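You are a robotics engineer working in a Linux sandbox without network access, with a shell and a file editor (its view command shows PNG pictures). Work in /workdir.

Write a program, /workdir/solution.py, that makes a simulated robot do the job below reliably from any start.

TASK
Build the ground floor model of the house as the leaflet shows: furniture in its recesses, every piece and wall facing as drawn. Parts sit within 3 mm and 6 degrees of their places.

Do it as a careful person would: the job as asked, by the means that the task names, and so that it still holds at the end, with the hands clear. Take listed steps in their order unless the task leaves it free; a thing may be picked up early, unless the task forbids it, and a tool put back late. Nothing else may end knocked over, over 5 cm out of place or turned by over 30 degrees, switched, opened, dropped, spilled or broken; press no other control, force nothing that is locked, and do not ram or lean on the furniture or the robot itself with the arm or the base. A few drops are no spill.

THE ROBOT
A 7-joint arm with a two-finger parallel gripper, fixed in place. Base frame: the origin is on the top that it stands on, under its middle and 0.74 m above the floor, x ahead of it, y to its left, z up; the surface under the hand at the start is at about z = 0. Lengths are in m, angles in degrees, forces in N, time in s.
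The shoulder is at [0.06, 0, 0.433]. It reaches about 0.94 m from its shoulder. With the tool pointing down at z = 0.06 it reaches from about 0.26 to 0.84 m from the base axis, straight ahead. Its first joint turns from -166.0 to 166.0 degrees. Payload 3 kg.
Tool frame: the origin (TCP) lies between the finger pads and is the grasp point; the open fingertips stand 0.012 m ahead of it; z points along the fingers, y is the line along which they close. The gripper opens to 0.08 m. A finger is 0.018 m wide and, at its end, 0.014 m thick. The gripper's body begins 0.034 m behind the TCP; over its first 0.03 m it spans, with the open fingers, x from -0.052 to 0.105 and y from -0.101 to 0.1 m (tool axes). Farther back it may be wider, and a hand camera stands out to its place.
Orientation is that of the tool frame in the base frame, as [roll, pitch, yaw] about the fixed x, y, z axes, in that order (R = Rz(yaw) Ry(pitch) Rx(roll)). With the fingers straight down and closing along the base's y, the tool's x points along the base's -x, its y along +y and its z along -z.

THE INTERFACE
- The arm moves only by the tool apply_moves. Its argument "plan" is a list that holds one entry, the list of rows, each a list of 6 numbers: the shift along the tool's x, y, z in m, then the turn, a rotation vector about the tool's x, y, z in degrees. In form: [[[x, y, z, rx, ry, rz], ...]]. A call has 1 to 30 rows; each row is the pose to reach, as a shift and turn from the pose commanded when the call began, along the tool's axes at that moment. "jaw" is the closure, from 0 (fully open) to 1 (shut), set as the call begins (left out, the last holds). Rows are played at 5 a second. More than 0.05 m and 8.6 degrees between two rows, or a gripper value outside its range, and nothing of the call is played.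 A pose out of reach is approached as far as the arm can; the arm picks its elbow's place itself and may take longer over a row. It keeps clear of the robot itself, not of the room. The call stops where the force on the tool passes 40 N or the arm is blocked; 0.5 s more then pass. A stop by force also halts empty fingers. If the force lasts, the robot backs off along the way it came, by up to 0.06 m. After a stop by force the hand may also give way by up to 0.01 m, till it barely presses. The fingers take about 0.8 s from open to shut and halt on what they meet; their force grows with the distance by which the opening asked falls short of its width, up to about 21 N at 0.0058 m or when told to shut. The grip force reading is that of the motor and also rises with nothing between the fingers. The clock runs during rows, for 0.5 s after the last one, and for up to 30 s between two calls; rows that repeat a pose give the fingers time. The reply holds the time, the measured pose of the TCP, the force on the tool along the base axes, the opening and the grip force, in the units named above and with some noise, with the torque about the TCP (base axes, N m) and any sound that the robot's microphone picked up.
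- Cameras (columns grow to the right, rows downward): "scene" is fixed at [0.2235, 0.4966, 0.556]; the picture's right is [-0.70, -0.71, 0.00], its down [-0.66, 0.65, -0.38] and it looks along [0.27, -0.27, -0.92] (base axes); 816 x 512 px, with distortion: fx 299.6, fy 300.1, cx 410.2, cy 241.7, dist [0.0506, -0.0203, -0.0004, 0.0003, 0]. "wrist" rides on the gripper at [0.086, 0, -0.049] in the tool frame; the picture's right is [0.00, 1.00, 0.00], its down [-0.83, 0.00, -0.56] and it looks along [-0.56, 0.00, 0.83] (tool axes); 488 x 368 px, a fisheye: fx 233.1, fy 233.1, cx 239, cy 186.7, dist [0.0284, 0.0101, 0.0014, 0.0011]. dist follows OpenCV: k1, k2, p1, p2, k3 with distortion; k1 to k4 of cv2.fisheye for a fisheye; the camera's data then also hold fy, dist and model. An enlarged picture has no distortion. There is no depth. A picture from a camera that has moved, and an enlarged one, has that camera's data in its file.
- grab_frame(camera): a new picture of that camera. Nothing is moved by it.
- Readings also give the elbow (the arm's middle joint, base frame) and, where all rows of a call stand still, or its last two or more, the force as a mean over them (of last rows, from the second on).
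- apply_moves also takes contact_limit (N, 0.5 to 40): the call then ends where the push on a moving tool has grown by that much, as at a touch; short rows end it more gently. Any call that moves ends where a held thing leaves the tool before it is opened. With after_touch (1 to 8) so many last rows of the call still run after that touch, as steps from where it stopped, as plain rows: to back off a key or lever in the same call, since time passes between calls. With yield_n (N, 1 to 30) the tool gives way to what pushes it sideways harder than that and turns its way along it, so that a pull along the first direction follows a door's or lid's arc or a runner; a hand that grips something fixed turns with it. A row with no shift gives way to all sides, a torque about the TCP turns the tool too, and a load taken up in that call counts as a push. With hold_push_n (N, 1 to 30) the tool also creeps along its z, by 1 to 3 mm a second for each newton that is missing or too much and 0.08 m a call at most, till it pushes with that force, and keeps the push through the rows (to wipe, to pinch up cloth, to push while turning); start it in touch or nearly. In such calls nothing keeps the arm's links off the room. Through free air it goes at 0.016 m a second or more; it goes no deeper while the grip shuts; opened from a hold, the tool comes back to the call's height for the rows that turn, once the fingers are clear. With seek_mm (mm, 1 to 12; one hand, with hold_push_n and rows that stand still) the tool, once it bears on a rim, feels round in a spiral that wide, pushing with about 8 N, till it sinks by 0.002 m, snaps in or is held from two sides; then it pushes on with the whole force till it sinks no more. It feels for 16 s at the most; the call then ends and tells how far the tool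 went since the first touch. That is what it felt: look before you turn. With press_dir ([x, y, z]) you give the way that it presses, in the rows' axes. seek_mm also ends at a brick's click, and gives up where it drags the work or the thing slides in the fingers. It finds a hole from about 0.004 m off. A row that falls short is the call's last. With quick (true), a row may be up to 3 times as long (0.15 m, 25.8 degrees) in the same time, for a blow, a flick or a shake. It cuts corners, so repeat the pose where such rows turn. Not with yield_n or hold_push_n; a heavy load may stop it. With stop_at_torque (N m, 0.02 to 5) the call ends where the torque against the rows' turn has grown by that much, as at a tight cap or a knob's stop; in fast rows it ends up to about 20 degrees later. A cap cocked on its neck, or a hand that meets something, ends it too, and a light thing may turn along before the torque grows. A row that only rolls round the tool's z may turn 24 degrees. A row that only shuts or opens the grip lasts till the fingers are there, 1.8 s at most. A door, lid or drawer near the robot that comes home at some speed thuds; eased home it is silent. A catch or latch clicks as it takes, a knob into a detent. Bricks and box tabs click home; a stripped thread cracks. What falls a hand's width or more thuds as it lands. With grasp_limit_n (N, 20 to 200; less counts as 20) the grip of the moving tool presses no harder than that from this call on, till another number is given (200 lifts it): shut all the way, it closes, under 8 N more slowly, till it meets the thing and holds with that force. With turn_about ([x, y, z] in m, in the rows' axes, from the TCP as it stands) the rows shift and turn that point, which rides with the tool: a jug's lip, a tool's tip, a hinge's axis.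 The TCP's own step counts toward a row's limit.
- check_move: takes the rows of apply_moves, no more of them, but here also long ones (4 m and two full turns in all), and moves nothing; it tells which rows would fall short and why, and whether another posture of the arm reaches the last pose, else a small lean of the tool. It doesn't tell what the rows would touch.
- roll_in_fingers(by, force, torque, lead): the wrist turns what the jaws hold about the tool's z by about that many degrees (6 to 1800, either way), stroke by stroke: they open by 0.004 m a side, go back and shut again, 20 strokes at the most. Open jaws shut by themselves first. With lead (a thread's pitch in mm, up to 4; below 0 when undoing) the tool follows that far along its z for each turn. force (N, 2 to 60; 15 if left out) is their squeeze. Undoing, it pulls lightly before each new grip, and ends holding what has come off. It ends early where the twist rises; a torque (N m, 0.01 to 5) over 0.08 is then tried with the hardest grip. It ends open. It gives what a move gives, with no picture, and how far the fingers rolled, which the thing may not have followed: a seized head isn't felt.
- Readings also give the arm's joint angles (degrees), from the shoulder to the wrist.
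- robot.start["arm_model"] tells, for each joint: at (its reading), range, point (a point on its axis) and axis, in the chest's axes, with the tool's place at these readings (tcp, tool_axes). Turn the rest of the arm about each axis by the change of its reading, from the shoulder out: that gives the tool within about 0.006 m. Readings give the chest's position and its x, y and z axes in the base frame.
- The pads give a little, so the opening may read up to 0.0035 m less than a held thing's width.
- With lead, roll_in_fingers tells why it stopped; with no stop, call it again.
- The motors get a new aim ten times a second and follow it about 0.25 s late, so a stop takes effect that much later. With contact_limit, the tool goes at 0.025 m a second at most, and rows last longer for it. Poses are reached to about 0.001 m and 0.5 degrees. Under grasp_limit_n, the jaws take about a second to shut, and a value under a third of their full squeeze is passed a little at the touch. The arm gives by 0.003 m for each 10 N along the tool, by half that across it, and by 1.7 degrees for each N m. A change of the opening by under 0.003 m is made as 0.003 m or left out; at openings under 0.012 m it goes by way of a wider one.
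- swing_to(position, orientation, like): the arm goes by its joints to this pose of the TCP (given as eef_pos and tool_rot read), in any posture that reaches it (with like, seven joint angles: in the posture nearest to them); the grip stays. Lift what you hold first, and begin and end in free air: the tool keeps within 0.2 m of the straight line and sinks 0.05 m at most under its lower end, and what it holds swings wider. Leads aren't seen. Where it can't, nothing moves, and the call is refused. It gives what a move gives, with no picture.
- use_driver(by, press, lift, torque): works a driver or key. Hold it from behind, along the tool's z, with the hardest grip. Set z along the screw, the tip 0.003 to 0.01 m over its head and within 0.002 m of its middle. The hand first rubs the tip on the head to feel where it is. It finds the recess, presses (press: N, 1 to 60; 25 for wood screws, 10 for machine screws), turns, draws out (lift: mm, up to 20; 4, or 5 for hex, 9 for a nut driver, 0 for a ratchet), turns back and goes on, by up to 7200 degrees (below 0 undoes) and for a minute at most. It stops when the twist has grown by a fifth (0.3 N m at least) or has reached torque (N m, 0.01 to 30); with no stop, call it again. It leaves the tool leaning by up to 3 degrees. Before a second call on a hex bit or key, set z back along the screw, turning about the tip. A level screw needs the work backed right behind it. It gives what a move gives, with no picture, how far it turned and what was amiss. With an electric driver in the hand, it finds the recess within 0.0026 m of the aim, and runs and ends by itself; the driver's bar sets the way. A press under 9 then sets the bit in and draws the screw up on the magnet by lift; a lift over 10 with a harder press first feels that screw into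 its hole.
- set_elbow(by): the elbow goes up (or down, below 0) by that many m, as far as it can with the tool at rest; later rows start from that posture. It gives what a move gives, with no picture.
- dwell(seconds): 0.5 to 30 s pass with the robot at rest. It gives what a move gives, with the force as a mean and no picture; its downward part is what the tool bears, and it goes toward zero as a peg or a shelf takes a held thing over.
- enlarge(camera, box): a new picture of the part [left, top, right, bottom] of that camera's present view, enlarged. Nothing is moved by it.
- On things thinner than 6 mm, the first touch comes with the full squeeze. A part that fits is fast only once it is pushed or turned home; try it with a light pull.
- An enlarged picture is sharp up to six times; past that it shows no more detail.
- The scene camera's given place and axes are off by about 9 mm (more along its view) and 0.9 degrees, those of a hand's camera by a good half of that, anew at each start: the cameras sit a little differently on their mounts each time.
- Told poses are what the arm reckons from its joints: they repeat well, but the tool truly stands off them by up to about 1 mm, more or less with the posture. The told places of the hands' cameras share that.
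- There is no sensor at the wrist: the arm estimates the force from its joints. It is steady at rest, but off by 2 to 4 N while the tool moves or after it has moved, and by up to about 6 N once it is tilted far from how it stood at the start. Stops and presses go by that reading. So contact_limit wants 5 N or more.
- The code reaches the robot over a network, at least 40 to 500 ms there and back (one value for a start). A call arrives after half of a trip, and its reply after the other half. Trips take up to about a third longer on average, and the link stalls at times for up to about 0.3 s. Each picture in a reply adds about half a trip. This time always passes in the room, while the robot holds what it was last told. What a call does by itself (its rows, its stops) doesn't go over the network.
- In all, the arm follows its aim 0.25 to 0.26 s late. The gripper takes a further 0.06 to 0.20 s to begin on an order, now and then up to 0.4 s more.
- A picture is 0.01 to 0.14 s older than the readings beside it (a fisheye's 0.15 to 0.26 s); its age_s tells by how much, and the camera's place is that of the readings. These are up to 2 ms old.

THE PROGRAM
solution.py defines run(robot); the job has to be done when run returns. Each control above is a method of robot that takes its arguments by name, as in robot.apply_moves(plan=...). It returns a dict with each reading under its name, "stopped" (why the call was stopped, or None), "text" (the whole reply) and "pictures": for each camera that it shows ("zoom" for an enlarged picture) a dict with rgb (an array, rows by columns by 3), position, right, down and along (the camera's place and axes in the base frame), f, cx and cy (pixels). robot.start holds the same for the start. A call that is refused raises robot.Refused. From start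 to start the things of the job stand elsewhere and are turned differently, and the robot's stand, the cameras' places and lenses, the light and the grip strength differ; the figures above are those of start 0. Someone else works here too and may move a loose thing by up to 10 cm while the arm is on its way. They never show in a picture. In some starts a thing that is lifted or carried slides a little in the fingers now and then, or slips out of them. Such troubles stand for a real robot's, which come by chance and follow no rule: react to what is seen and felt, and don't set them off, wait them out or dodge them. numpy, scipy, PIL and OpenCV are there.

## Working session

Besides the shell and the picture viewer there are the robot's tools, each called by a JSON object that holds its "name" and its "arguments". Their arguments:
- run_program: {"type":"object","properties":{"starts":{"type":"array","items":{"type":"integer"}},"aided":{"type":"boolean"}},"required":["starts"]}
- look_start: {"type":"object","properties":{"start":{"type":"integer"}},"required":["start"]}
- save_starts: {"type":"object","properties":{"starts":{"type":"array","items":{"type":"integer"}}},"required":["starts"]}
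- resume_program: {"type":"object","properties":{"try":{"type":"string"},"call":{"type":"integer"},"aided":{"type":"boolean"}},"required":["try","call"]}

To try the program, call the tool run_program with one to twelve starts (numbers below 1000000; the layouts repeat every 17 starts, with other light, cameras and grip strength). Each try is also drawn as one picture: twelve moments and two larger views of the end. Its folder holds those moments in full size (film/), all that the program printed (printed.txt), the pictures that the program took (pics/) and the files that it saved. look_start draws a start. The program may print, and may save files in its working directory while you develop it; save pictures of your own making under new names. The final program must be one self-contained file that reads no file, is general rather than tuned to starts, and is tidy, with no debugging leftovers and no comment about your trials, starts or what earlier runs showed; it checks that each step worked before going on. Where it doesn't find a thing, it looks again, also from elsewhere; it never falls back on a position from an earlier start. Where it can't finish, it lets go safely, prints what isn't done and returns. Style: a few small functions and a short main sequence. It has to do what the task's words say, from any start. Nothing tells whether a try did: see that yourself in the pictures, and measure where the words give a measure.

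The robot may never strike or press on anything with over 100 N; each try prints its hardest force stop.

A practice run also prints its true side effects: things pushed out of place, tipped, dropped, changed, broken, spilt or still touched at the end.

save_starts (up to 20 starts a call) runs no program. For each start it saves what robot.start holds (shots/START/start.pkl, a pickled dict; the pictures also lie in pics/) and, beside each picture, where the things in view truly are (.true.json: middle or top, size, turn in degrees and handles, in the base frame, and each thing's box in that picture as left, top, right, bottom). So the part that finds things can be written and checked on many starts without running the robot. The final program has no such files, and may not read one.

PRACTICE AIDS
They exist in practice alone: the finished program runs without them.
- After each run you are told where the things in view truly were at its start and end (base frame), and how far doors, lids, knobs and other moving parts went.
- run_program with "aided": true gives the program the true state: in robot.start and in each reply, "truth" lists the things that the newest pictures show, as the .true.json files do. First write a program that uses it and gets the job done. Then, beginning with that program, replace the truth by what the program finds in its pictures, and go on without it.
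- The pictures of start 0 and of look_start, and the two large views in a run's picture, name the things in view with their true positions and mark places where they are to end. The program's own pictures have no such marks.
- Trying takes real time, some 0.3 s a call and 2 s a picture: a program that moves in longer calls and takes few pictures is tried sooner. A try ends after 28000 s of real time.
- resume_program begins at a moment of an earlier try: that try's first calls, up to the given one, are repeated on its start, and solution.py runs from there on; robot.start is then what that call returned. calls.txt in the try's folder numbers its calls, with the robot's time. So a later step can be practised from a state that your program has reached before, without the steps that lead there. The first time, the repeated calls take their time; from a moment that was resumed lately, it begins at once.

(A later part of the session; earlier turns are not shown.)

```bash
cd /workdir; ls -la . src dev runs; cat build; wc -l src/* dev/*.py
```

```text
.:
total 64
drwxr-xr-x  8 agent agent  4096 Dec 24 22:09 .
drwxr-xr-x 22 root  root   4096 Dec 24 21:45 ..
-rwxr-xr-x  1 agent agent   208 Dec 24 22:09 build
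drwxr-xr-x  2 agent agent  4096 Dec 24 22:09 dev
drwxr-xr-x  2 agent agent  4096 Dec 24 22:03 pics
drwxr-xr-x  9 agent agent  4096 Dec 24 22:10 runs
drwxr-xr-x 19 agent agent  4096 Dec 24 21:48 shots
-rw-r--r--  1 agent agent 23494 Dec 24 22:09 solution.py
drwxr-xr-x  2 agent agent  4096 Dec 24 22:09 src
drwxr-xr-x  3 agent agent  4096 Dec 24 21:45 start0

dev:
total 100
drwxr-xr-x 2 agent agent  4096 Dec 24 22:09 .
drwxr-xr-x 8 agent agent  4096 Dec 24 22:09 ..
-rw-r--r-- 1 agent agent  1304 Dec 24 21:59 core0.py
-rw-r--r-- 1 agent agent  6614 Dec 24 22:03 core1.py
-rw-r--r-- 1 agent agent  2432 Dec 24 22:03 dims.py
-rw-r--r-- 1 agent agent   256 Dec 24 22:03 fix005.npy
-rw-r--r-- 1 agent agent  2179 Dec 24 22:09 hook_collect.py
-rw-r--r-- 1 agent agent  2585 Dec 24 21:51 lib0.py
-rw-r--r-- 1 agent agent   857 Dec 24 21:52 mont.py
-rw-r--r-- 1 agent agent  1334 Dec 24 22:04 shapes0.py
-rw-r--r-- 1 agent agent 21315 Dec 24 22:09 sol.py
-rw-r--r-- 1 agent agent   542 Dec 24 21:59 t1.py
-rw-r--r-- 1 agent agent   528 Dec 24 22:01 t2.py
-rw-r--r-- 1 agent agent   908 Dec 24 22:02 t3.py
-rw-r--r-- 1 agent agent  1252 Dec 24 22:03 t4.py
-rw-r--r-- 1 agent agent   713 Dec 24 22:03 t5.py
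-rw-r--r-- 1 agent agent  1579 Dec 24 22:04 t6.py
-rw-r--r-- 1 agent agent   791 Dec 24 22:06 t7.py
-rw-r--r-- 1 agent agent   645 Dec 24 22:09 truth.py

runs:
total 36
drwxr-xr-x 9 agent agent 4096 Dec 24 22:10 .
drwxr-xr-x 8 agent agent 4096 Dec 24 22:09 ..
drwxr-xr-x 3 agent agent 4096 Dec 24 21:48 002_start1
drwxr-xr-x 4 agent agent 4096 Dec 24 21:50 003_start15
drwxr-xr-x 4 agent agent 4096 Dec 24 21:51 004_start15
drwxr-xr-x 4 agent agent 4096 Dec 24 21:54 005_start9
drwxr-xr-x 4 agent agent 4096 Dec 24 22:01 006_start6
drwxr-xr-x 4 agent agent 4096 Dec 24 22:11 007_start0
drwxr-xr-x 4 agent agent 4096 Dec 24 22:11 007_start1

src:
total 40
drwxr-xr-x 2 agent agent 4096 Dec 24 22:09 .
drwxr-xr-x 8 agent agent 4096 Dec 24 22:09 ..
-rw-r--r-- 1 agent agent 7266 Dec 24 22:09 10_geometry.py
-rw-r--r-- 1 agent agent 4238 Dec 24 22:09 20_things.py
-rw-r--r-- 1 agent agent  398 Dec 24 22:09 30_vision.py
-rw-r--r-- 1 agent agent 5698 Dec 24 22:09 40_arm.py
-rw-r--r-- 1 agent agent 3715 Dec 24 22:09 50_bench.py
#!/bin/bash
cd /workdir; cat src/*.py > solution.py; cp solution.py dev/sol.py
for h in "$@"; do cat dev/hook_$h.py >> solution.py; done
python3 -c "import ast;ast.parse(open('/workdir/solution.py').read())"
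  157 src/10_geometry.py
   70 src/20_things.py
   10 src/30_vision.py
  103 src/40_arm.py
   69 src/50_bench.py
   23 dev/core0.py
  129 dev/core1.py
   38 dev/dims.py
   40 dev/hook_collect.py
   48 dev/lib0.py
   14 dev/mont.py
   16 dev/shapes0.py
  409 dev/sol.py
    9 dev/t1.py
   11 dev/t2.py
   15 dev/t3.py
   17 dev/t4.py
    9 dev/t5.py
   24 dev/t6.py
    9 dev/t7.py
   14 dev/truth.py
 1234 total
```

```bash
cd /workdir; cat src/10_geometry.py src/20_things.py src/30_vision.py
```

```text
"""Builds the ground floor of the house model.

Every thing is a set of coloured blocks whose edges are fitted to enlarged pictures of the hand camera.
Poses are 4 x 4 matrices in the base frame; a box is a pose whose axes are scaled to its half sizes.
"""
import itertools

import cv2
import numpy as np
from numpy.linalg import inv, norm
from scipy.optimize import least_squares
from scipy.spatial.transform import Rotation

MM = 1e-3


class Trouble(Exception):
    """A step did not work."""


# ---------------------------------------------------------------- geometry

def frame(place=(0, 0, 0), turn=(0, 0, 0)):
    """Pose(s) from a place and a rotation vector in degrees."""
    place, turn = np.broadcast_arrays(np.asarray(place, float), np.asarray(turn, float))
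    T = np.tile(np.eye(4), place.shape[:-1] + (1, 1))
    T[..., :3, :3] = Rotation.from_rotvec(np.array(turn).reshape(-1, 3), degrees=True).as_matrix().reshape(turn.shape + (3,))
    T[..., :3, 3] = place
    return T


def turned(axis, degrees):
    return frame(turn=np.multiply.outer(degrees, np.eye(3)['xyz'.index(axis)]))


def raised(T, height):
    return frame((0, 0, height)) @ T


def turn_of(T):
    return Rotation.from_matrix(T[..., :3, :3]).as_rotvec(degrees=True)


def apply(T, points):
    return points @ np.swapaxes(T[..., :3, :3], -1, -2) + (T[:, None, :3, 3] if T.ndim > 2 else T[:3, 3])


def unit(v):
    return v / (norm(v, axis=-1, keepdims=True) + 1e-12)


def between(A, B, share):
    """The poses at these shares of the straight way from A to B."""
    step = inv(A) @ B
    return A @ frame(np.multiply.outer(share, step[:3, 3]), np.multiply.outer(share, turn_of(step)))


def boxes(*spans):
    """Boxes from (x0, x1, y0, y1, z0, z1) in mm."""
    spans = np.reshape(spans, (-1, 3, 2)) * MM
    B = frame(spans.mean(2))
    B[:, :3, :3] *= np.diff(spans)[:, None, :, 0] / 2
    return B


def clearance(movers, fixed, far=0.03):
    """For each row of moving boxes, a lower bound of its gap to the fixed boxes (separating axes)."""
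    half = norm(fixed[:, :3, :3], axis=1)
    inside = np.einsum('fij,nkfi->nkfj', fixed[:, :3, :3] / half[:, None], movers[:, :, None, :3, 3] - fixed[:, :3, 3])
    rough = norm(np.maximum(abs(inside) - half, 0), axis=3) - norm(movers[..., :3, :3], axis=(2, 3))[..., None]
    n, k, f = np.nonzero(rough < far)
    A, B = np.swapaxes(movers[n, k], 1, 2)[..., :3], np.swapaxes(fixed[f], 1, 2)[..., :3]
    crossed = np.cross(A[:, :3, None], B[:, None, :3]).reshape(-1, 9, 3) + 1e-11
    axes = np.concatenate([A[:, :3], B[:, :3], crossed], 1)
    axes /= norm(axes, axis=2, keepdims=True)
    spans = abs(axes @ np.swapaxes(np.concatenate([A[:, 3:] - B[:, 3:], A[:, :3], B[:, :3]], 1), 1, 2))
    gaps = np.full(len(movers), far)
    np.minimum.at(gaps, n, (spans[..., 0] - spans[..., 1:].sum(2)).max(1))
    return gaps


def carve(box, hole):
    """What is left of a span (3 x 2) without the hole, as spans."""
    box, rest = box.copy(), []
    if (np.minimum(box[:, 1], hole[:, 1]) <= np.maximum(box[:, 0], hole[:, 0])).any():
        return [box]
    for axis in (2, 1, 0):
        for side, sign in ((0, 1), (1, -1)):
            if sign * box[axis, side] < sign * hole[axis, side]:
                rest.append(box.copy())
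                rest[-1][axis, 1 - side] = box[axis, side] = hole[axis, side]
    return rest


class Shape:
    """Blocks (colour, x0, x1, y0, y1, z0, z1) in mm; a later one replaces earlier ones, and no colour cuts a hole.

    Edges and faces are sampled about every `step` mm. `rounding` is the radius of the edges above the plinth.
    """

    def __init__(self, step, *blocks, rounding=0.0):
        solids = []
        for colour, *span in blocks:
            span = np.reshape(span, (3, 2)).astype(float)
            solids = [(c, s) for c, old in solids for s in carve(old, span)] + [(colour, span)] * bool(colour)
        self.colours = [None] + sorted({c for c, _ in solids})
        self.paint = np.array([self.colours.index(c) for c, _ in solids])
        self.boxes = boxes(*[s for _, s in solids])
        self.low, self.high = np.array([s for _, s in solids]).transpose(2, 0, 1) * MM
        low, high = self.low.min(0), self.high.max(0)
        self.size, self.middle, self.hull = high - low, (high + low) / 2, boxes(np.c_[low, high] / MM)
        self.corners = np.array([[a[0], b[1], c[2]] for pair in zip(self.low, self.high)
                                 for a, b, c in itertools.product(pair, repeat=3)])
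        cuts = [np.unique(np.r_[self.low[:, a], self.high[:, a]]) for a in range(3)]
        counts = np.ceil(self.size / step / MM).astype(int)
        runs = [np.linspace(low[a], high[a], 2 * counts[a] + 1)[1::2] + 0.03 * MM for a in range(3)]
        self.edges, self.along, self.inward = map(np.vstack, zip(*[self.edges_along(a, cuts, runs) for a in range(3)]))
        self.faces, self.normals, self.tints = map(np.concatenate, zip(*[self.faces_across(a, cuts, runs) for a in range(3)]))
        self.inward *= rounding * MM * (self.edges[:, 2:] > 3.5 * MM)

    def colour_at(self, points):
        return (((points[:, None] > self.low) & (points[:, None] < self.high)).all(2) * self.paint).max(1)

    def edges_along(self, axis, cuts, runs):
        """Points on creases and colour borders, their direction, and at outer creases the way into the block."""
        P = np.stack(np.meshgrid(*[runs[a] if a == axis else cuts[a] for a in range(3)]), -1).reshape(-1, 3)
        around = np.roll([[0, 1, 1], [0, 1, -1], [0, -1, -1], [0, -1, 1]], axis, 1)
        ring = np.array([self.colour_at(P + 1e-6 * way) for way in around])
        filled = (ring > 0).sum(0)
        real = (filled % 2 == 1) | (filled == 2) & (ring.sum(0) != 2 * ring.max(0))
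        inward = ((ring > 0) & (filled == 1)).T @ around.astype(float)
        return P[real], np.tile(np.eye(3)[axis], (real.sum(), 1)), inward[real]

    def faces_across(self, axis, cuts, runs):
        """Points on the faces, their normals and their colours."""
        P = np.stack(np.meshgrid(*[cuts[a] if a == axis else runs[a] for a in range(3)]), -1).reshape(-1, 3)
        under, over = (self.colour_at(P + sign * 1e-6 * np.eye(3)[axis]) for sign in (-1, 1))
        real = (under > 0) != (over > 0)
        return P[real], np.outer(np.sign(under - over), np.eye(3)[axis])[real], (under + over)[real]

    def hides(self, eye, points):
        """Which points lie behind the blocks, seen from the eye."""
        ray = points - eye + 1e-12
        a, b = (self.low - eye)[:, None] / ray, (self.high - eye)[:, None] / ray
        enter, leave = np.minimum(a, b).max(2), np.maximum(a, b).min(2)
        return ((enter < leave - 1e-6) & (leave > 0) & (enter < 1 - 0.4 * MM / norm(ray, axis=1))).any(0)

    def outline(self, eye):
        """The edge points where they show from the eye: a rounded edge lies inside the sharp one."""
        across = unit(np.cross(self.along, self.edges - eye))
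        depth = across * self.inward
        grazed = abs(depth.sum(1)) > abs(depth).sum(1) - 1e-9
        radius = abs(self.inward).max(1, keepdims=True)
        out = np.where(grazed[:, None], -np.sign(depth.sum(1))[:, None] * across, -unit(self.inward))
        return self.edges + self.inward + radius * out


# ---------------------------------------------------------------- the kit, as the leaflet shows it

def both(colour, x0, x1, *rest):
    return (colour, x0, x1, *rest), (colour, -x1, -x0, *rest)


def hollow(x, y, length, width, z0, z1):
    return None, x - length / 2, x + length / 2, y - width / 2, y + width / 2, z0, z1


def wall(colour, length, height, slots, *openings):
    """Long walls are notched from above, cross walls slotted from below."""
    span = (34.5, 63) if height == 63 else (0, 29)
    return Shape(3, (colour, -length / 2, length / 2, -3, 3, 0, height), *[hollow(x, 0, 7.2, 6, *span) for x in slots],
                 *[(None, x0, x1, -3, 3, z0, z1) for x0, x1, z0, z1 in openings])


def board(*holders):
    blocks = [('board', -120, 120, -125, 125, 0, 8)]
    for x, y, length, width in holders:
        blocks += [('board', *hollow(x, y, length + 10, width + 10, 8, 17)[1:]), hollow(x, y, length, width, 8, 17)]
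    return Shape(6, *blocks)


SHAPES = {
    'base': Shape(3, ('base', -122, 122, -95, 95, 0, 18), *[hollow(0, y, 228, 7.2, 11, 18) for y in (76.1, -8, -76.1)],
                  hollow(66.1, 53.1, 49.6, 29.6, 14, 18), hollow(18.1, 58.1, 21.6, 19.6, 14, 18),
                  hollow(-48, 33.2, 63.6, 39.6, 14, 18), hollow(79, -42, 27.6, 55.6, 14, 18),
                  hollow(-48, -58, 69.6, 21.6, 14, 18)),
    'sofa': Shape(1.5, ('beige', -24, 24, -14, 14, 0, 15), ('beige', -24, 24, 6, 14, 0, 33),
                  *both('beige', 18, 24, -14, 6, 0, 24), rounding=2),
    'table': Shape(1.5, ('rug', -31, 31, -19, 19, 0, 3.5), ('teak', -28, 28, -15, 15, 25.5, 30),
                   *both('teak', 21.8, 25.2, 9.4, 12.8, 3.5, 25.5), *both('teak', 21.8, 25.2, -12.8, -9.4, 3.5, 25.5)),
    'cabinet': Shape(1.5, ('teak', -10, 10, -9, 9, 0, 3.2), ('teak', -8, 8, -6.5, 6.5, 3.2, 58),
                     ('pane', -5.6, 5.6, -6.5, -6, 7, 28.8), ('pane', -5.6, 5.6, -6.5, -6, 32.6, 54.3)),
    'kitchen': Shape(1.5, ('cream', -34, 34, -10, 10, 0, 30.5), ('teak', -34, 34, -10, 10, 30.5, 33),
                     ('steel', -6, 18, -6.5, 6.5, 32, 33)),
    'staircase': Shape(1.5, *[('grey', -13, 13, 9 * k - 27, 27, 0, 11.2 + 8.16 * k) for k in range(6)]),
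    'lounge wall': wall('yellow', 226, 63, (-100, 100), (46, 86, 37, 56)),
    'spine wall': wall('white', 226, 63, (-100, 20, 100), (34, 58, 7, 54)),
    'front door wall': wall('red', 226, 63, (-100, 20, 100), (-76, -24, 37, 56), (36, 60, 7, 54)),
    'kitchen wall': wall('green', 94, 56, (-34, 34), (-12, 12, 0, 45)),
    'patio door wall': wall('purple', 178, 56, (-76, -8, 76), (12, 56.5, 0, 45)),
    'gable wall': wall('blue', 178, 56, (-76, -8, 76), (22, 46, 30, 47)),
    'long board': board(*[(0, y, 228, 7.6) for y in (5, 55, 105)]),
    'cross board': board((0, 5, 96, 7.6), (0, 55, 180, 7.6), (0, 105, 180, 7.6), (-78, -77, 21.6, 19.6)),
    'leaflet': Shape(8, ('paper', -210, 210, 0, 2, 0, 297)),
}
PLACES = {name: frame(np.multiply(place, MM), (0, 0, yaw)) for name, place, yaw in (
    ('sofa', (66.1, 53.1, 14), 0), ('table', (-48, 33.2, 14), 0), ('cabinet', (18.1, 58.1, 14), 0),
    ('kitchen', (-48, -58, 14), 0), ('staircase', (79, -42, 14), 0),
    ('lounge wall', (0, 76.1, 11), 0), ('spine wall', (0, -8, 11), 0), ('front door wall', (0, -76.1, 11), 0),
    ('kitchen wall', (20, -42, 18), 90), ('patio door wall', (-100, 0, 18), 90), ('gable wall', (100, 0, 18), 90))}

CAMERA = frame((0.086, 0, -0.049), (0, -34.15, 0)) @ turned('z', 90)
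SHOULDER = np.array([0.06, 0, 0.433])
TABLE_TOP = boxes((-1500, 1500, -1500, 1500, -100, 0))
STAND = boxes((-205, 165, -185, 185, 0, 102), (-100, 160, -100, 100, 0, 560), (-200, -100, 80, 180, 0, 900))
BEHIND_LEAFLET = boxes((-215, 215, -3, 130, 0, 300))
HAND = ((-25, 25, -102, 102, -60, -34), (-32, 32, -104, 106, -155, -60), (-53, -25, -19, 19, -84, -43),
        (73, 113, -16, 16, -88, -43), (30, 85, -7, 7, -103, -68), (-45, 45, -45, 45, -290, -112))


def fingers(opening):
    """Spans of the two fingers, which flare out toward the hand."""
    y = opening / MM / 2
    return [(-w, w, *sorted((side * (y + a), side * (y + b))), z0, z1) for side in (1, -1)
            for w, a, b, z0, z1 in ((9, 0, 14, -8, 12), (10, 4, 20, -17, -8), (11, 4, 27, -36, -17))]


# ---------------------------------------------------------------- seeing

class View:
    def __init__(self, picture, mount, opening):
        self.told = frame(picture['position'])
        self.told[:3, :3] = Rotation.from_matrix(np.c_[picture['right'], picture['down'], picture['along']]).as_matrix()
        self.pose = self.told @ mount
        self.picture, self.opening = picture, opening
```

```bash
cd /workdir; cat src/40_arm.py src/50_bench.py dev/hook_collect.py
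```

```text
# ---------------------------------------------------------------- the arm

def reading(reply):
    T = frame(reply['eef_pos'])
    T[:3, :3] = Rotation.from_euler('xyz', reply['tool_rot'], degrees=True).as_matrix()
    return T


class Arm:
    """Kinematics, clearance and moves. `pose` is the tool's pose, `load` the boxes of what it holds."""

    def __init__(self, robot):
        model = robot.start['arm_model']
        self.robot, self.rest, self.trim, self.mount = robot, reading(robot.start), np.eye(4), np.eye(4)
        self.at, (self.least, self.most) = np.array(model['at']), np.array(model['range']).T
        self.points, self.axes = np.add(model['point'], robot.start['chest position']), unit(np.array(model['axis']))
        self.note(robot.start)

    def note(self, reply):
        self.reply, self.pose, self.joints = reply, reading(reply) @ self.trim, np.array(reply['joint angles'])
        self.opening = reply['grip_width']

    def links(self, joints):
        """Tool poses and the points and axes of the joints, for rows of joint angles."""
        T, points, axes = np.tile(np.eye(4), (len(joints), 1, 1)), [], []
        for point, axis, angle in zip(self.points, self.axes, (joints - self.at).T):
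            points.append(T[:, :3, :3] @ point + T[:, :3, 3])
            axes.append(T[:, :3, :3] @ axis)
            T = T @ frame(point, np.outer(angle, axis)) @ frame(-point)
        return T @ self.rest, np.stack(points, 1), np.stack(axes, 1)

    def solve(self, goals, seed=None):
        """Joint angles for these tool poses, elbow up, and how many degrees they keep from their limits."""
        if seed is None:
            seed = np.tile([0.0, 20, 0, 110, 0, 50, 0], (len(goals), 1))
            seed[:, 0] = np.degrees(np.arctan2(*(goals[:, :2, 3] - 0.2 * goals[:, :2, 2] - SHOULDER[:2]).T[::-1]))
            seed[:, 6] = (turn_of(inv(self.links(seed)[0]) @ goals)[:, 2] + 225) % 360 - 225
        joints = np.array(np.broadcast_to(seed, (len(goals), 7)))
        for round_ in range(24):
            T, points, axes = self.links(joints)
            miss = np.c_[goals[:, :3, 3] - T[:, :3, 3], 0.3 * np.radians(turn_of(goals @ inv(T)))]
            J = np.concatenate([np.cross(axes, T[:, None, :3, 3] - points), 0.3 * axes], 2)
            wish = np.radians(joints * [0, 0, -0.3, 0, 0, 0, 0]) * (round_ < 16)
            push = np.linalg.solve(np.swapaxes(J, 1, 2) @ J + 2e-4 * np.eye(6), (miss - np.einsum('nj,njk->nk', wish, J))[..., None])
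            step = np.degrees(wish + (J @ push)[..., 0])
            joints += step / np.maximum(1, abs(step).max(1, keepdims=True) / 25)
            joints[:, :6] = np.clip(joints[:, :6], self.least[:6], self.most[:6])
        spare = np.minimum(joints - self.least, self.most - joints) - [0, 0, 0, 24, 0, 0, 0] * (joints < 90)
        return joints, np.where(norm(miss, axis=1) < 0.5 * MM, spare.min(1), -99)

    def limbs(self, joints):
        """Boxes round the wrist and the forearm."""
        _, points, axes = self.links(joints)
        forearm = points[:, 4] - points[:, 3]
        B = np.stack([frame(points[:, 5]), frame(points[:, 4] - forearm * 0.6)], 1)
        B[:, 0, :3, :3] = np.stack([0.056 * axes[:, 6], 0.1 * axes[:, 5], 0.056 * np.cross(axes[:, 5], axes[:, 6])], 2)
        B[:, 1, :3, :3] = np.stack([0.4 * forearm, 0.08 * axes[:, 3], 0.07 * unit(np.cross(forearm, axes[:, 3]))], 2)
        return B

    def move(self, goals, step=0.04, **options):
        """Takes the tool through these poses in rows of `step`; tells whether it got there unstopped."""
        path = [self.pose]
        for goal in np.reshape(goals, (-1, 4, 4)):
            way = inv(path[-1]) @ goal
            count = int(max(norm(way[:3, 3]) / step, norm(turn_of(way)) / min(8, 400 * step))) + 1
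            path += list(between(path[-1], goal, np.arange(1, count + 1) / count))
        path += path[-1:] * 2
        for first in range(0, len(path) - 1, 30):
            rows = inv(path[first]) @ np.array(path[first + 1:first + 31])
            self.note(self.robot.apply_moves(plan=[np.c_[rows[:, :3, 3], turn_of(rows)].tolist()], **options))
            if self.reply['stopped'] or 'out of reach' in self.reply['text']:
                return False
        return True

    def grip(self, opening):
        jaw = float(np.clip(1 - opening / 0.08, 0, 1))
        self.note(self.robot.apply_moves(plan=[[[0.0] * 6] * 6], jaw=jaw))

    def settle_elbow(self, joints):
        """The arm picks its own posture on the way; brings it back to the planned one."""
        if abs(self.joints - joints).max() > 12:
            try:
                self.note(self.robot.swing_to(position=self.reply['eef_pos'], orientation=self.reply['tool_rot'],
                                              like=joints.tolist()))
            except self.robot.Refused:
                pass

    def picture(self, points):
        """An enlarged picture of the hand camera that takes in these points."""
        wrist = self.robot.start['pictures']['wrist']
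        Y = apply(inv(self.pose @ CAMERA @ self.mount), points)
        angle = np.arctan2(norm(Y[:, :2], axis=1), Y[:, 2])[:, None]
        u = unit(Y[:, :2]) * angle * (1 + wrist['dist'][0] * angle ** 2) * wrist['f'] + [wrist['cx'], wrist['cy']]
        size = np.array(wrist['rgb'].shape[1::-1])
        low = np.clip(u.min(0), 0, size - 60)
        high = np.clip(u.max(0), low + 60, size)
        zoom = self.robot.enlarge(camera='wrist', box=[int(v) for v in (*low, *high)])['pictures']['zoom']
        view = View(zoom, self.mount, self.opening)
        self.pose = view.told @ inv(CAMERA)
        self.trim = inv(reading(self.reply)) @ self.pose
        return view


# ---------------------------------------------------------------- the bench

class Bench:
    """The arm and what it knows of the things round it."""

    def __init__(self, robot):
        self.arm, self.poses, self.held, self.hold = Arm(robot), {}, None, None

    def obstacles(self, *but):
        """Boxes of all that is known, but for the named things and the held one."""
        found = [TABLE_TOP, STAND]
        for name, T in self.poses.items():
            if name == 'leaflet':
                upright = frame(T[:3, 3], (0, 0, np.degrees(np.arctan2(T[1, 0], T[0, 0]))))
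                found += [T @ BEHIND_LEAFLET, upright @ boxes((-1500, 1500, 190, 400, 0, 1500))]
            elif name not in (*but, self.held):
                found.append(T @ (SHAPES[name].hull if name == 'base' or 'wall' in name else SHAPES[name].boxes))
        return np.concatenate(found)

    def gaps(self, joints):
        """How far the arm, the open hand and its load keep from everything, at these joint angles."""
        hand = boxes(*HAND, *fingers(self.arm.opening))
        if self.held:
            hand = np.concatenate([hand, self.hold @ SHAPES[self.held].hull])
        return clearance(np.concatenate([self.arm.links(joints)[0][:, None] @ hand, self.arm.limbs(joints)], 1), self.obstacles())

    def route(self, joints):
        """A clear way to these joint angles: straight in the joints, over higher ground if need be."""
        arm = self.arm
        ends = np.array([arm.joints, joints])
        tools = arm.links(ends)[0]
        needed = min(0.015, self.gaps(ends).min() - 0.002)
        for height, pull in ((0, 0), (0.17, 0), (0.24, 0), (0.24, 0.1), (0.34, 0.1), (0.42, 0.1)):
            high = tools.copy()
            high[:, 2, 3] = np.maximum(high[:, 2, 3], height)
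            outward = high[:, :2, 3] - SHOULDER[:2]
            high[:, :2, 3] -= unit(outward) * np.clip(norm(outward, axis=1, keepdims=True) - 0.5, -pull, pull)
            over, spare = arm.solve(high, ends)
            stops = [ends[0], *over, ends[1]]
            way = np.vstack([np.linspace(a, b, int(abs(b - a).max() / 3.5) + 2)[1:] for a, b in zip(stops, stops[1:])
                             if abs(b - a).max() > 0.5] + [ends[1:]])
            if spare.min() > -1 and self.gaps(way).min() >= needed:
                return way
        return None

    def travel(self, goal, joints):
        way = self.route(joints)
        if way is None:
            return False
        if not self.arm.move([*self.arm.links(way)[0][:-1], goal], step=0.048):
            raise Trouble('the arm was stopped on its way: ' + self.arm.reply['text'])
        self.arm.settle_elbow(joints)
        return True

    def look(self, target, radius, distance, heading=None, steepness=60):
        """A picture of a ball round the target, from about this heading and this many degrees above it."""
        headings, slopes = (a.ravel() for a in np.meshgrid(np.arange(-180, 180, 15.0), [40, 50, 60, 70, 80, 90]))
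        goals = frame(target) @ turned('z', headings + 90) @ turned('x', 90 + slopes) @ frame((0, 0, -distance)) @ inv(CAMERA)
        joints, spare = self.arm.solve(goals)
        cost = abs(joints - self.arm.joints).max(1) / 4 + abs(slopes - steepness) * 1.5 + abs(joints[:, 4]) / 4
        if heading is not None:
            cost += abs((headings - heading + 180) % 360 - 180)
        fine = (spare > 6) & (self.gaps(joints) > 0.02)
        for i in np.flatnonzero(fine)[np.argsort(cost[fine])][:12]:
            if self.travel(goals[i], joints[i]):
                return self.arm.picture(target + np.r_[np.eye(3), -np.eye(3)] @ (goals[i] @ CAMERA)[:3, :3].T * [radius])
        raise Trouble('no place to look from')


import json, numpy as np
def truth_poses(things, frame, turned, SHAPES):
    "approximate poses (tilt ignored) in my frames"
    P={}; info={}
    for t in things:
        n=t['name'].replace('model ','')
        if n=='parts board': continue
        yaw=t['yaw']+(180 if n=='kitchen' else 0)
        if n=='leaflet': P[n]=frame((*t['centre'][:2],0),(0,0,yaw))@frame((0,-0.0955,0.001))@turned('x',-27)
        else: P[n]=frame(t['centre'],(0,0,yaw))@frame(-SHAPES[n].middle)
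        info[n]=t
    for b,w in (('long board','spine wall'),('cross board','patio door wall')):
        if w in P: P[b]=P[w]@frame((0,-0.055,-0.008))
    return P,info
import pickle, time
def run(robot):
    t0=time.time()
    B=Bench(robot); A=B.arm; shots=[]
    def keep(tag,v): 
        p=dict(v.picture); p.update(tag=tag,opening=v.opening,eef=reading(A.reply),q=A.joints); shots.append(p); print(len(shots)-1,tag,round(v.picture['f']),A.joints,A.reply['time'])
    P,info=truth_poses(robot.start['truth'],frame,turned,SHAPES)
    def polar(r,a): return np.array([0.06+r*np.cos(np.radians(a)),r*np.sin(np.radians(a)),0])
    for r,a,h,s in [(0.63,a,a,60) for a in (-25,10,45,80,115)]+[(0.28,a,a+180,70) for a in (100,40,-20)]:
        try: keep('survey',B.look(polar(r,a),0.27,0.5,h,s))
        except Trouble as e: print('T',r,a,e)
    things=robot.grab_frame(camera='scene')['truth']+robot.start['truth']
    P,info=truth_poses(things,frame,turned,SHAPES)
    if 'leaflet' not in P: P['leaflet']=frame((0.47,0.47,0))@turned('x',-27)
    B.poses=P
    c=P['base'][:3,3]+[0,0,0.018]; az=np.degrees(np.arctan2(c[1],c[0]-0.06))
    for h,s in ((az+180,70),(az-90,60),(az,60),(az+90,70)):
        try: keep('base',B.look(c,0.15,0.28,h,s))
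        except Trouble as e: print('T base',h,e)
    for n in ('sofa','table','cabinet','kitchen','staircase'):
        c=np.array(info[n]['centre'])+np.random.uniform(-.005,.005,3); az=np.degrees(np.arctan2(c[1],c[0]-0.06))
        for h in (az+50,az-70):
            try: keep(n,B.look(c,0.06,0.2,h,60))
            except Trouble as e: print('T',n,h,e)
    pickle.dump(dict(shots=shots,things=things),open('shots.pkl','wb'))
    print('real',time.time()-t0)
```

```bash
cd /workdir; cat dev/core1.py dev/core0.py dev/truth.py dev/mont.py
```

```text
import numpy as np, cv2
from scipy.spatial.transform import Rotation as Rot
from numpy.linalg import inv, norm
MM = 1e-3

def frame(p=(0, 0, 0), turn=(0, 0, 0)):
    T = np.eye(4)
    T[:3, :3], T[:3, 3] = Rot.from_rotvec(turn, degrees=True).as_matrix(), p
    return T

def apply(T, X):
    return X @ np.swapaxes(T[..., :3, :3], -1, -2) + (T[..., None, :3, 3] if T.ndim > 2 else T[:3, 3])

def carve(box, hole):
    box, rest = box.copy(), []
    if (np.minimum(box[:, 1], hole[:, 1]) <= np.maximum(box[:, 0], hole[:, 0])).any():
        return [box]
    for a in (2, 1, 0):
        for side, sign in ((0, 1), (1, -1)):
            if sign * box[a, side] < sign * hole[a, side]:
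                rest.append(box.copy())
                rest[-1][a, 1 - side] = box[a, side] = hole[a, side]
    return rest

class Shape:
    def __init__(self, step, *blocks):
        solids = []
        for colour, *span in blocks:
            box = np.reshape(span, (3, 2)) * MM
            solids = [(c, b) for c, old in solids for b in carve(old, box)] + [(colour, box)] * bool(colour)
        self.colours = [None] + sorted({c for c, _ in solids})
        self.paint = np.array([self.colours.index(c) for c, _ in solids])
        self.lo, self.hi = np.array([b for _, b in solids]).transpose(2, 0, 1)
        low, high = self.lo.min(0), self.hi.max(0)
        self.size, self.middle = high - low, (high + low) / 2
        cuts = [np.unique(np.r_[self.lo[:, a], self.hi[:, a]]) for a in range(3)]
        runs = [np.linspace(low[a], high[a], 2 * int(np.ceil(self.size[a] / step / MM)) + 1)[1::2] + 3e-5 for a in range(3)]
        edges, faces, eps = [], [], np.eye(3) * 1e-5
        for a in range(3):
            b, c = (a + 1) % 3, (a + 2) % 3
            P = np.stack(np.meshgrid(*[runs[i] if i == a else cuts[i] for i in range(3)]), -1).reshape(-1, 3)
            ring = np.array([self.label(P + s * eps[b] + t * eps[c]) for s, t in ((1, 1), (1, -1), (-1, -1), (-1, 1))])
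            filled = (ring > 0).sum(0)
            real = (filled % 2 == 1) | (filled == 2) & (ring.sum(0) != 2 * ring.max(0))
            edges.append(np.c_[P[real], np.tile(np.eye(3)[a], (real.sum(), 1)), filled[real]])
            P = np.stack(np.meshgrid(*[cuts[i] if i == a else runs[i] for i in range(3)]), -1).reshape(-1, 3)
            under, over = self.label(P - eps[a]), self.label(P + eps[a])
            real = (under > 0) != (over > 0)
            faces.append(np.c_[P, np.sign(under - over)[:, None] * np.eye(3)[a], under + over][real])
        self.edges, self.faces = np.vstack(edges), np.vstack(faces)

    def label(self, P):
        inside = ((P[:, None] > self.lo) & (P[:, None] < self.hi)).all(2)
        return (inside * self.paint).max(1)

    def hides(self, eye, P, slack=0.4 * MM):
        ray = P - eye + 1e-12
        a, b = (self.lo - eye)[:, None] / ray, (self.hi - eye)[:, None] / ray
        enter, leave = np.minimum(a, b).max(2), np.maximum(a, b).min(2)
        return ((enter < leave - 1e-6) & (leave > 0) & (enter < 1 - slack / norm(ray, axis=1))).any(0)

class View:
    def __init__(self, pic, fix=np.eye(4)):
        self.told = frame(pic['position'])
        self.told[:3, :3] = Rot.from_matrix(np.c_[pic['right'], pic['down'], pic['along']]).as_matrix()
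        self.pose = self.told @ fix
        self.rgb, self.f, self.centre = pic['rgb'], pic['f'], np.array([pic['cx'], pic['cy']]) - 0.5
        r, g, b = np.log(cv2.GaussianBlur(self.rgb.astype('f4'), (0, 0), 0.8) + 12).transpose(2, 0, 1)
        self.tone = np.dstack([(r + g + b) / 3, r - g, g - b])
        self.limit = np.array(self.rgb.shape[1::-1]) - 4

    def pixels(self, X):
        Y = apply(inv(self.pose), X)
        return Y[..., :2] / np.maximum(Y[..., 2:], 1e-3) * self.f + self.centre

    def sees(self, X, bodies):
        u = self.pixels(X)
        seen = ((u > 3) & (u < self.limit)).all(1)
        for shape, T in bodies:
            back = inv(T)
            seen[seen] = ~shape.hides(apply(back, self.pose[:3, 3]), apply(back, X[seen]))
        return seen

    def edge_offsets(self, X, D, reach):
        u = self.pixels(X)
        t = self.pixels(X + D * MM) - u
        t /= norm(t, axis=1, keepdims=True) + 1e-9
        n = t[:, ::-1] * [1, -1]
        k = np.arange(-int(reach) - 2, int(reach) + 3)
        at = (u[:, None, None] + k[:, None, None] * n[:, None, None] + np.arange(-3, 4, 1.5)[:, None] * t[:, None, None]).astype('f4')
        strip = cv2.remap(self.tone, at.reshape(len(u), -1, 2), None, cv2.INTER_LINEAR, borderMode=cv2.BORDER_REPLICATE)
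        strip = strip.reshape(len(u), len(k), -1, 3).mean(2)
        g = norm(strip[:, 2:] - strip[:, :-2], axis=2)
        left, mid, right = g[:, :-2], g[:, 1:-1], g[:, 2:]
        peak = (mid >= left) & (mid > right)
        merit = peak * mid / (mid + 0.06) * np.exp(-(k[2:-2] / reach) ** 2 * 1.5)
        i = np.arange(len(u)), merit.argmax(1)
        offset = k[2:-2][i[1]] + 0.5 * (left[i] - right[i]) / np.minimum(left[i] - 2 * mid[i] + right[i], -1e-6) * peak[i]
        return n, offset, peak[i] * mid[i] ** 2 / (mid[i] ** 2 + 0.04 ** 2)

def fit(shape, T, views, others=(), reaches=(12, 8, 5, 3, 2, 2), prior=np.zeros(6)):
    for reach in reaches:
        rows, mid = [], apply(T, shape.middle)
        for v in views:
            X, D = apply(T, shape.edges[:, :3]), shape.edges[:, 3:6] @ T[:3, :3].T
            seen = v.sees(X, [(shape, T), *others])
            if not seen.any(): continue
            X, D = X[seen], D[seen]
            n, offset, w = v.edge_offsets(X, D, reach)
            Y = apply(inv(v.pose), X)
            G = np.c_[n, -(n * Y[:, :2]).sum(1) / Y[:, 2]] * (v.f / Y[:, 2:]) @ v.pose[:3, :3].T
            rows.append(np.c_[G, np.cross(X - mid, G), offset, w])
        rows = np.vstack(rows)
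        J, r, w = rows[:, :6], rows[:, 6], rows[:, 7]
        step = np.zeros(6)
        for _ in range(4):
            W = w / (1 + ((r - J @ step) / (0.3 * reach)) ** 2)
            step = np.linalg.solve(J.T * W @ J + np.diag([1e4] * 3 + [10] * 3), J.T * W @ r)
        T = frame(mid + step[:3], np.degrees(step[3:])) @ frame(-mid) @ T
    e = r - J @ step
    return T, (w * np.exp(-e ** 2 / 2)).mean(), np.sqrt((W * e * e).sum() / W.sum())

def overlay(v, bodies, scale=2, others=()):
    im = cv2.resize(v.rgb, None, fx=scale, fy=scale, interpolation=cv2.INTER_CUBIC)
    for shape, T in bodies:
        X = apply(T, shape.edges[:, :3])
        for u in v.pixels(X[v.sees(X, list(bodies)+list(others))]):
            cv2.circle(im, tuple(((u + .5) * scale * 16 - 8).astype(int)), 16, (0, 255, 255), -1, cv2.LINE_AA, 4)
    return im
import numpy as np, cv2
from scipy.spatial.transform import Rotation as Rot

def frame(p=(0,0,0), turn=(0,0,0)):
    T=np.eye(4); T[:3,:3]=Rot.from_rotvec(turn,degrees=True).as_matrix(); T[:3,3]=p; return T
def apply(T,X): return X@T[:3,:3].T+T[:3,3]
inv=np.linalg.inv
def cam_of(pic):
    C=np.eye(4); C[:3,:3]=Rot.from_matrix(np.c_[pic['right'],pic['down'],pic['along']]).as_matrix(); C[:3,3]=pic['position']; return C
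def rectify(pic,C,T,u,v,o,w,h,s=5):
    "plane o+a*u+b*v (mm, in body frame T); a in +-w, b in +-h; s px/mm"
    a,b=np.meshgrid(np.arange(-w*s,w*s+1)/s,np.arange(h*s,-h*s-1,-1)/s)
    X=(np.array(o)+a[...,None]*u+b[...,None]*np.array(v))/1000
    Y=apply(inv(C)@T,X)
    im=cv2.remap(pic['rgb'],(Y[...,0]/Y[...,2]*pic['f']+pic['cx']).astype('f4'),(Y[...,1]/Y[...,2]*pic['f']+pic['cy']).astype('f4'),cv2.INTER_CUBIC)
    return im
def grid(im,w,h,s,step=10):
    im=im.copy(); o=im.copy()
    for a in range(-(w//step)*step,w+1,step):
        cv2.line(o,((a+w)*s,0),((a+w)*s,im.shape[0]),(0,255,255),1); cv2.putText(im,str(a),((a+w)*s+1,10),0,0.35,(255,255,255),1)
    for b in range(-(h//step)*step,h+1,step):
        cv2.line(o,(0,(h-b)*s),(im.shape[1],(h-b)*s),(0,255,255),1); cv2.putText(im,str(b),(0,(h-b)*s-1),0,0.35,(255,255,255),1)
    return cv2.addWeighted(im,.75,o,.25,0)
import json, numpy as np
def truth_poses(things, frame, turned, SHAPES):
    "approximate poses (tilt ignored) in my frames"
    P={}; info={}
    for t in things:
        n=t['name'].replace('model ','')
        if n=='parts board': continue
        yaw=t['yaw']+(180 if n=='kitchen' else 0)
        if n=='leaflet': P[n]=frame((*t['centre'][:2],0),(0,0,yaw))@frame((0,-0.0955,0.001))@turned('x',-27)
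        else: P[n]=frame(t['centre'],(0,0,yaw))@frame(-SHAPES[n].middle)
        info[n]=t
    for b,w in (('long board','spine wall'),('cross board','patio door wall')):
        if w in P: P[b]=P[w]@frame((0,-0.055,-0.008))
    return P,info
import pickle,sys,cv2,numpy as np
def mont(ims,cols,out,size=None):
    if size: ims=[cv2.resize(i,(size,int(size*i.shape[0]/i.shape[1])),interpolation=cv2.INTER_AREA if size<i.shape[1] else cv2.INTER_CUBIC) for i in ims]
    h=max(i.shape[0] for i in ims); w=max(i.shape[1] for i in ims)
    rows=(len(ims)+cols-1)//cols
    M=np.zeros((rows*h,cols*w,3),np.uint8)
    for k,i in enumerate(ims): M[k//cols*h:k//cols*h+i.shape[0],k%cols*w:k%cols*w+i.shape[1]]=i
    cv2.imwrite(out,M[...,::-1])
if __name__=='__main__':
    S=pickle.load(open(sys.argv[1],'rb')); idx=eval(sys.argv[2]); cols=int(sys.argv[3]); size=int(sys.argv[4]) if len(sys.argv)>4 else None
    ims=[]
    for i in idx:
        im=np.ascontiguousarray(S[i]['rgb'][::-1,::-1]); cv2.putText(im,str(i),(5,20),0,0.6,(0,255,255),2); ims.append(im)
    mont(ims,cols,'/workdir/pics/a.png',size)
```

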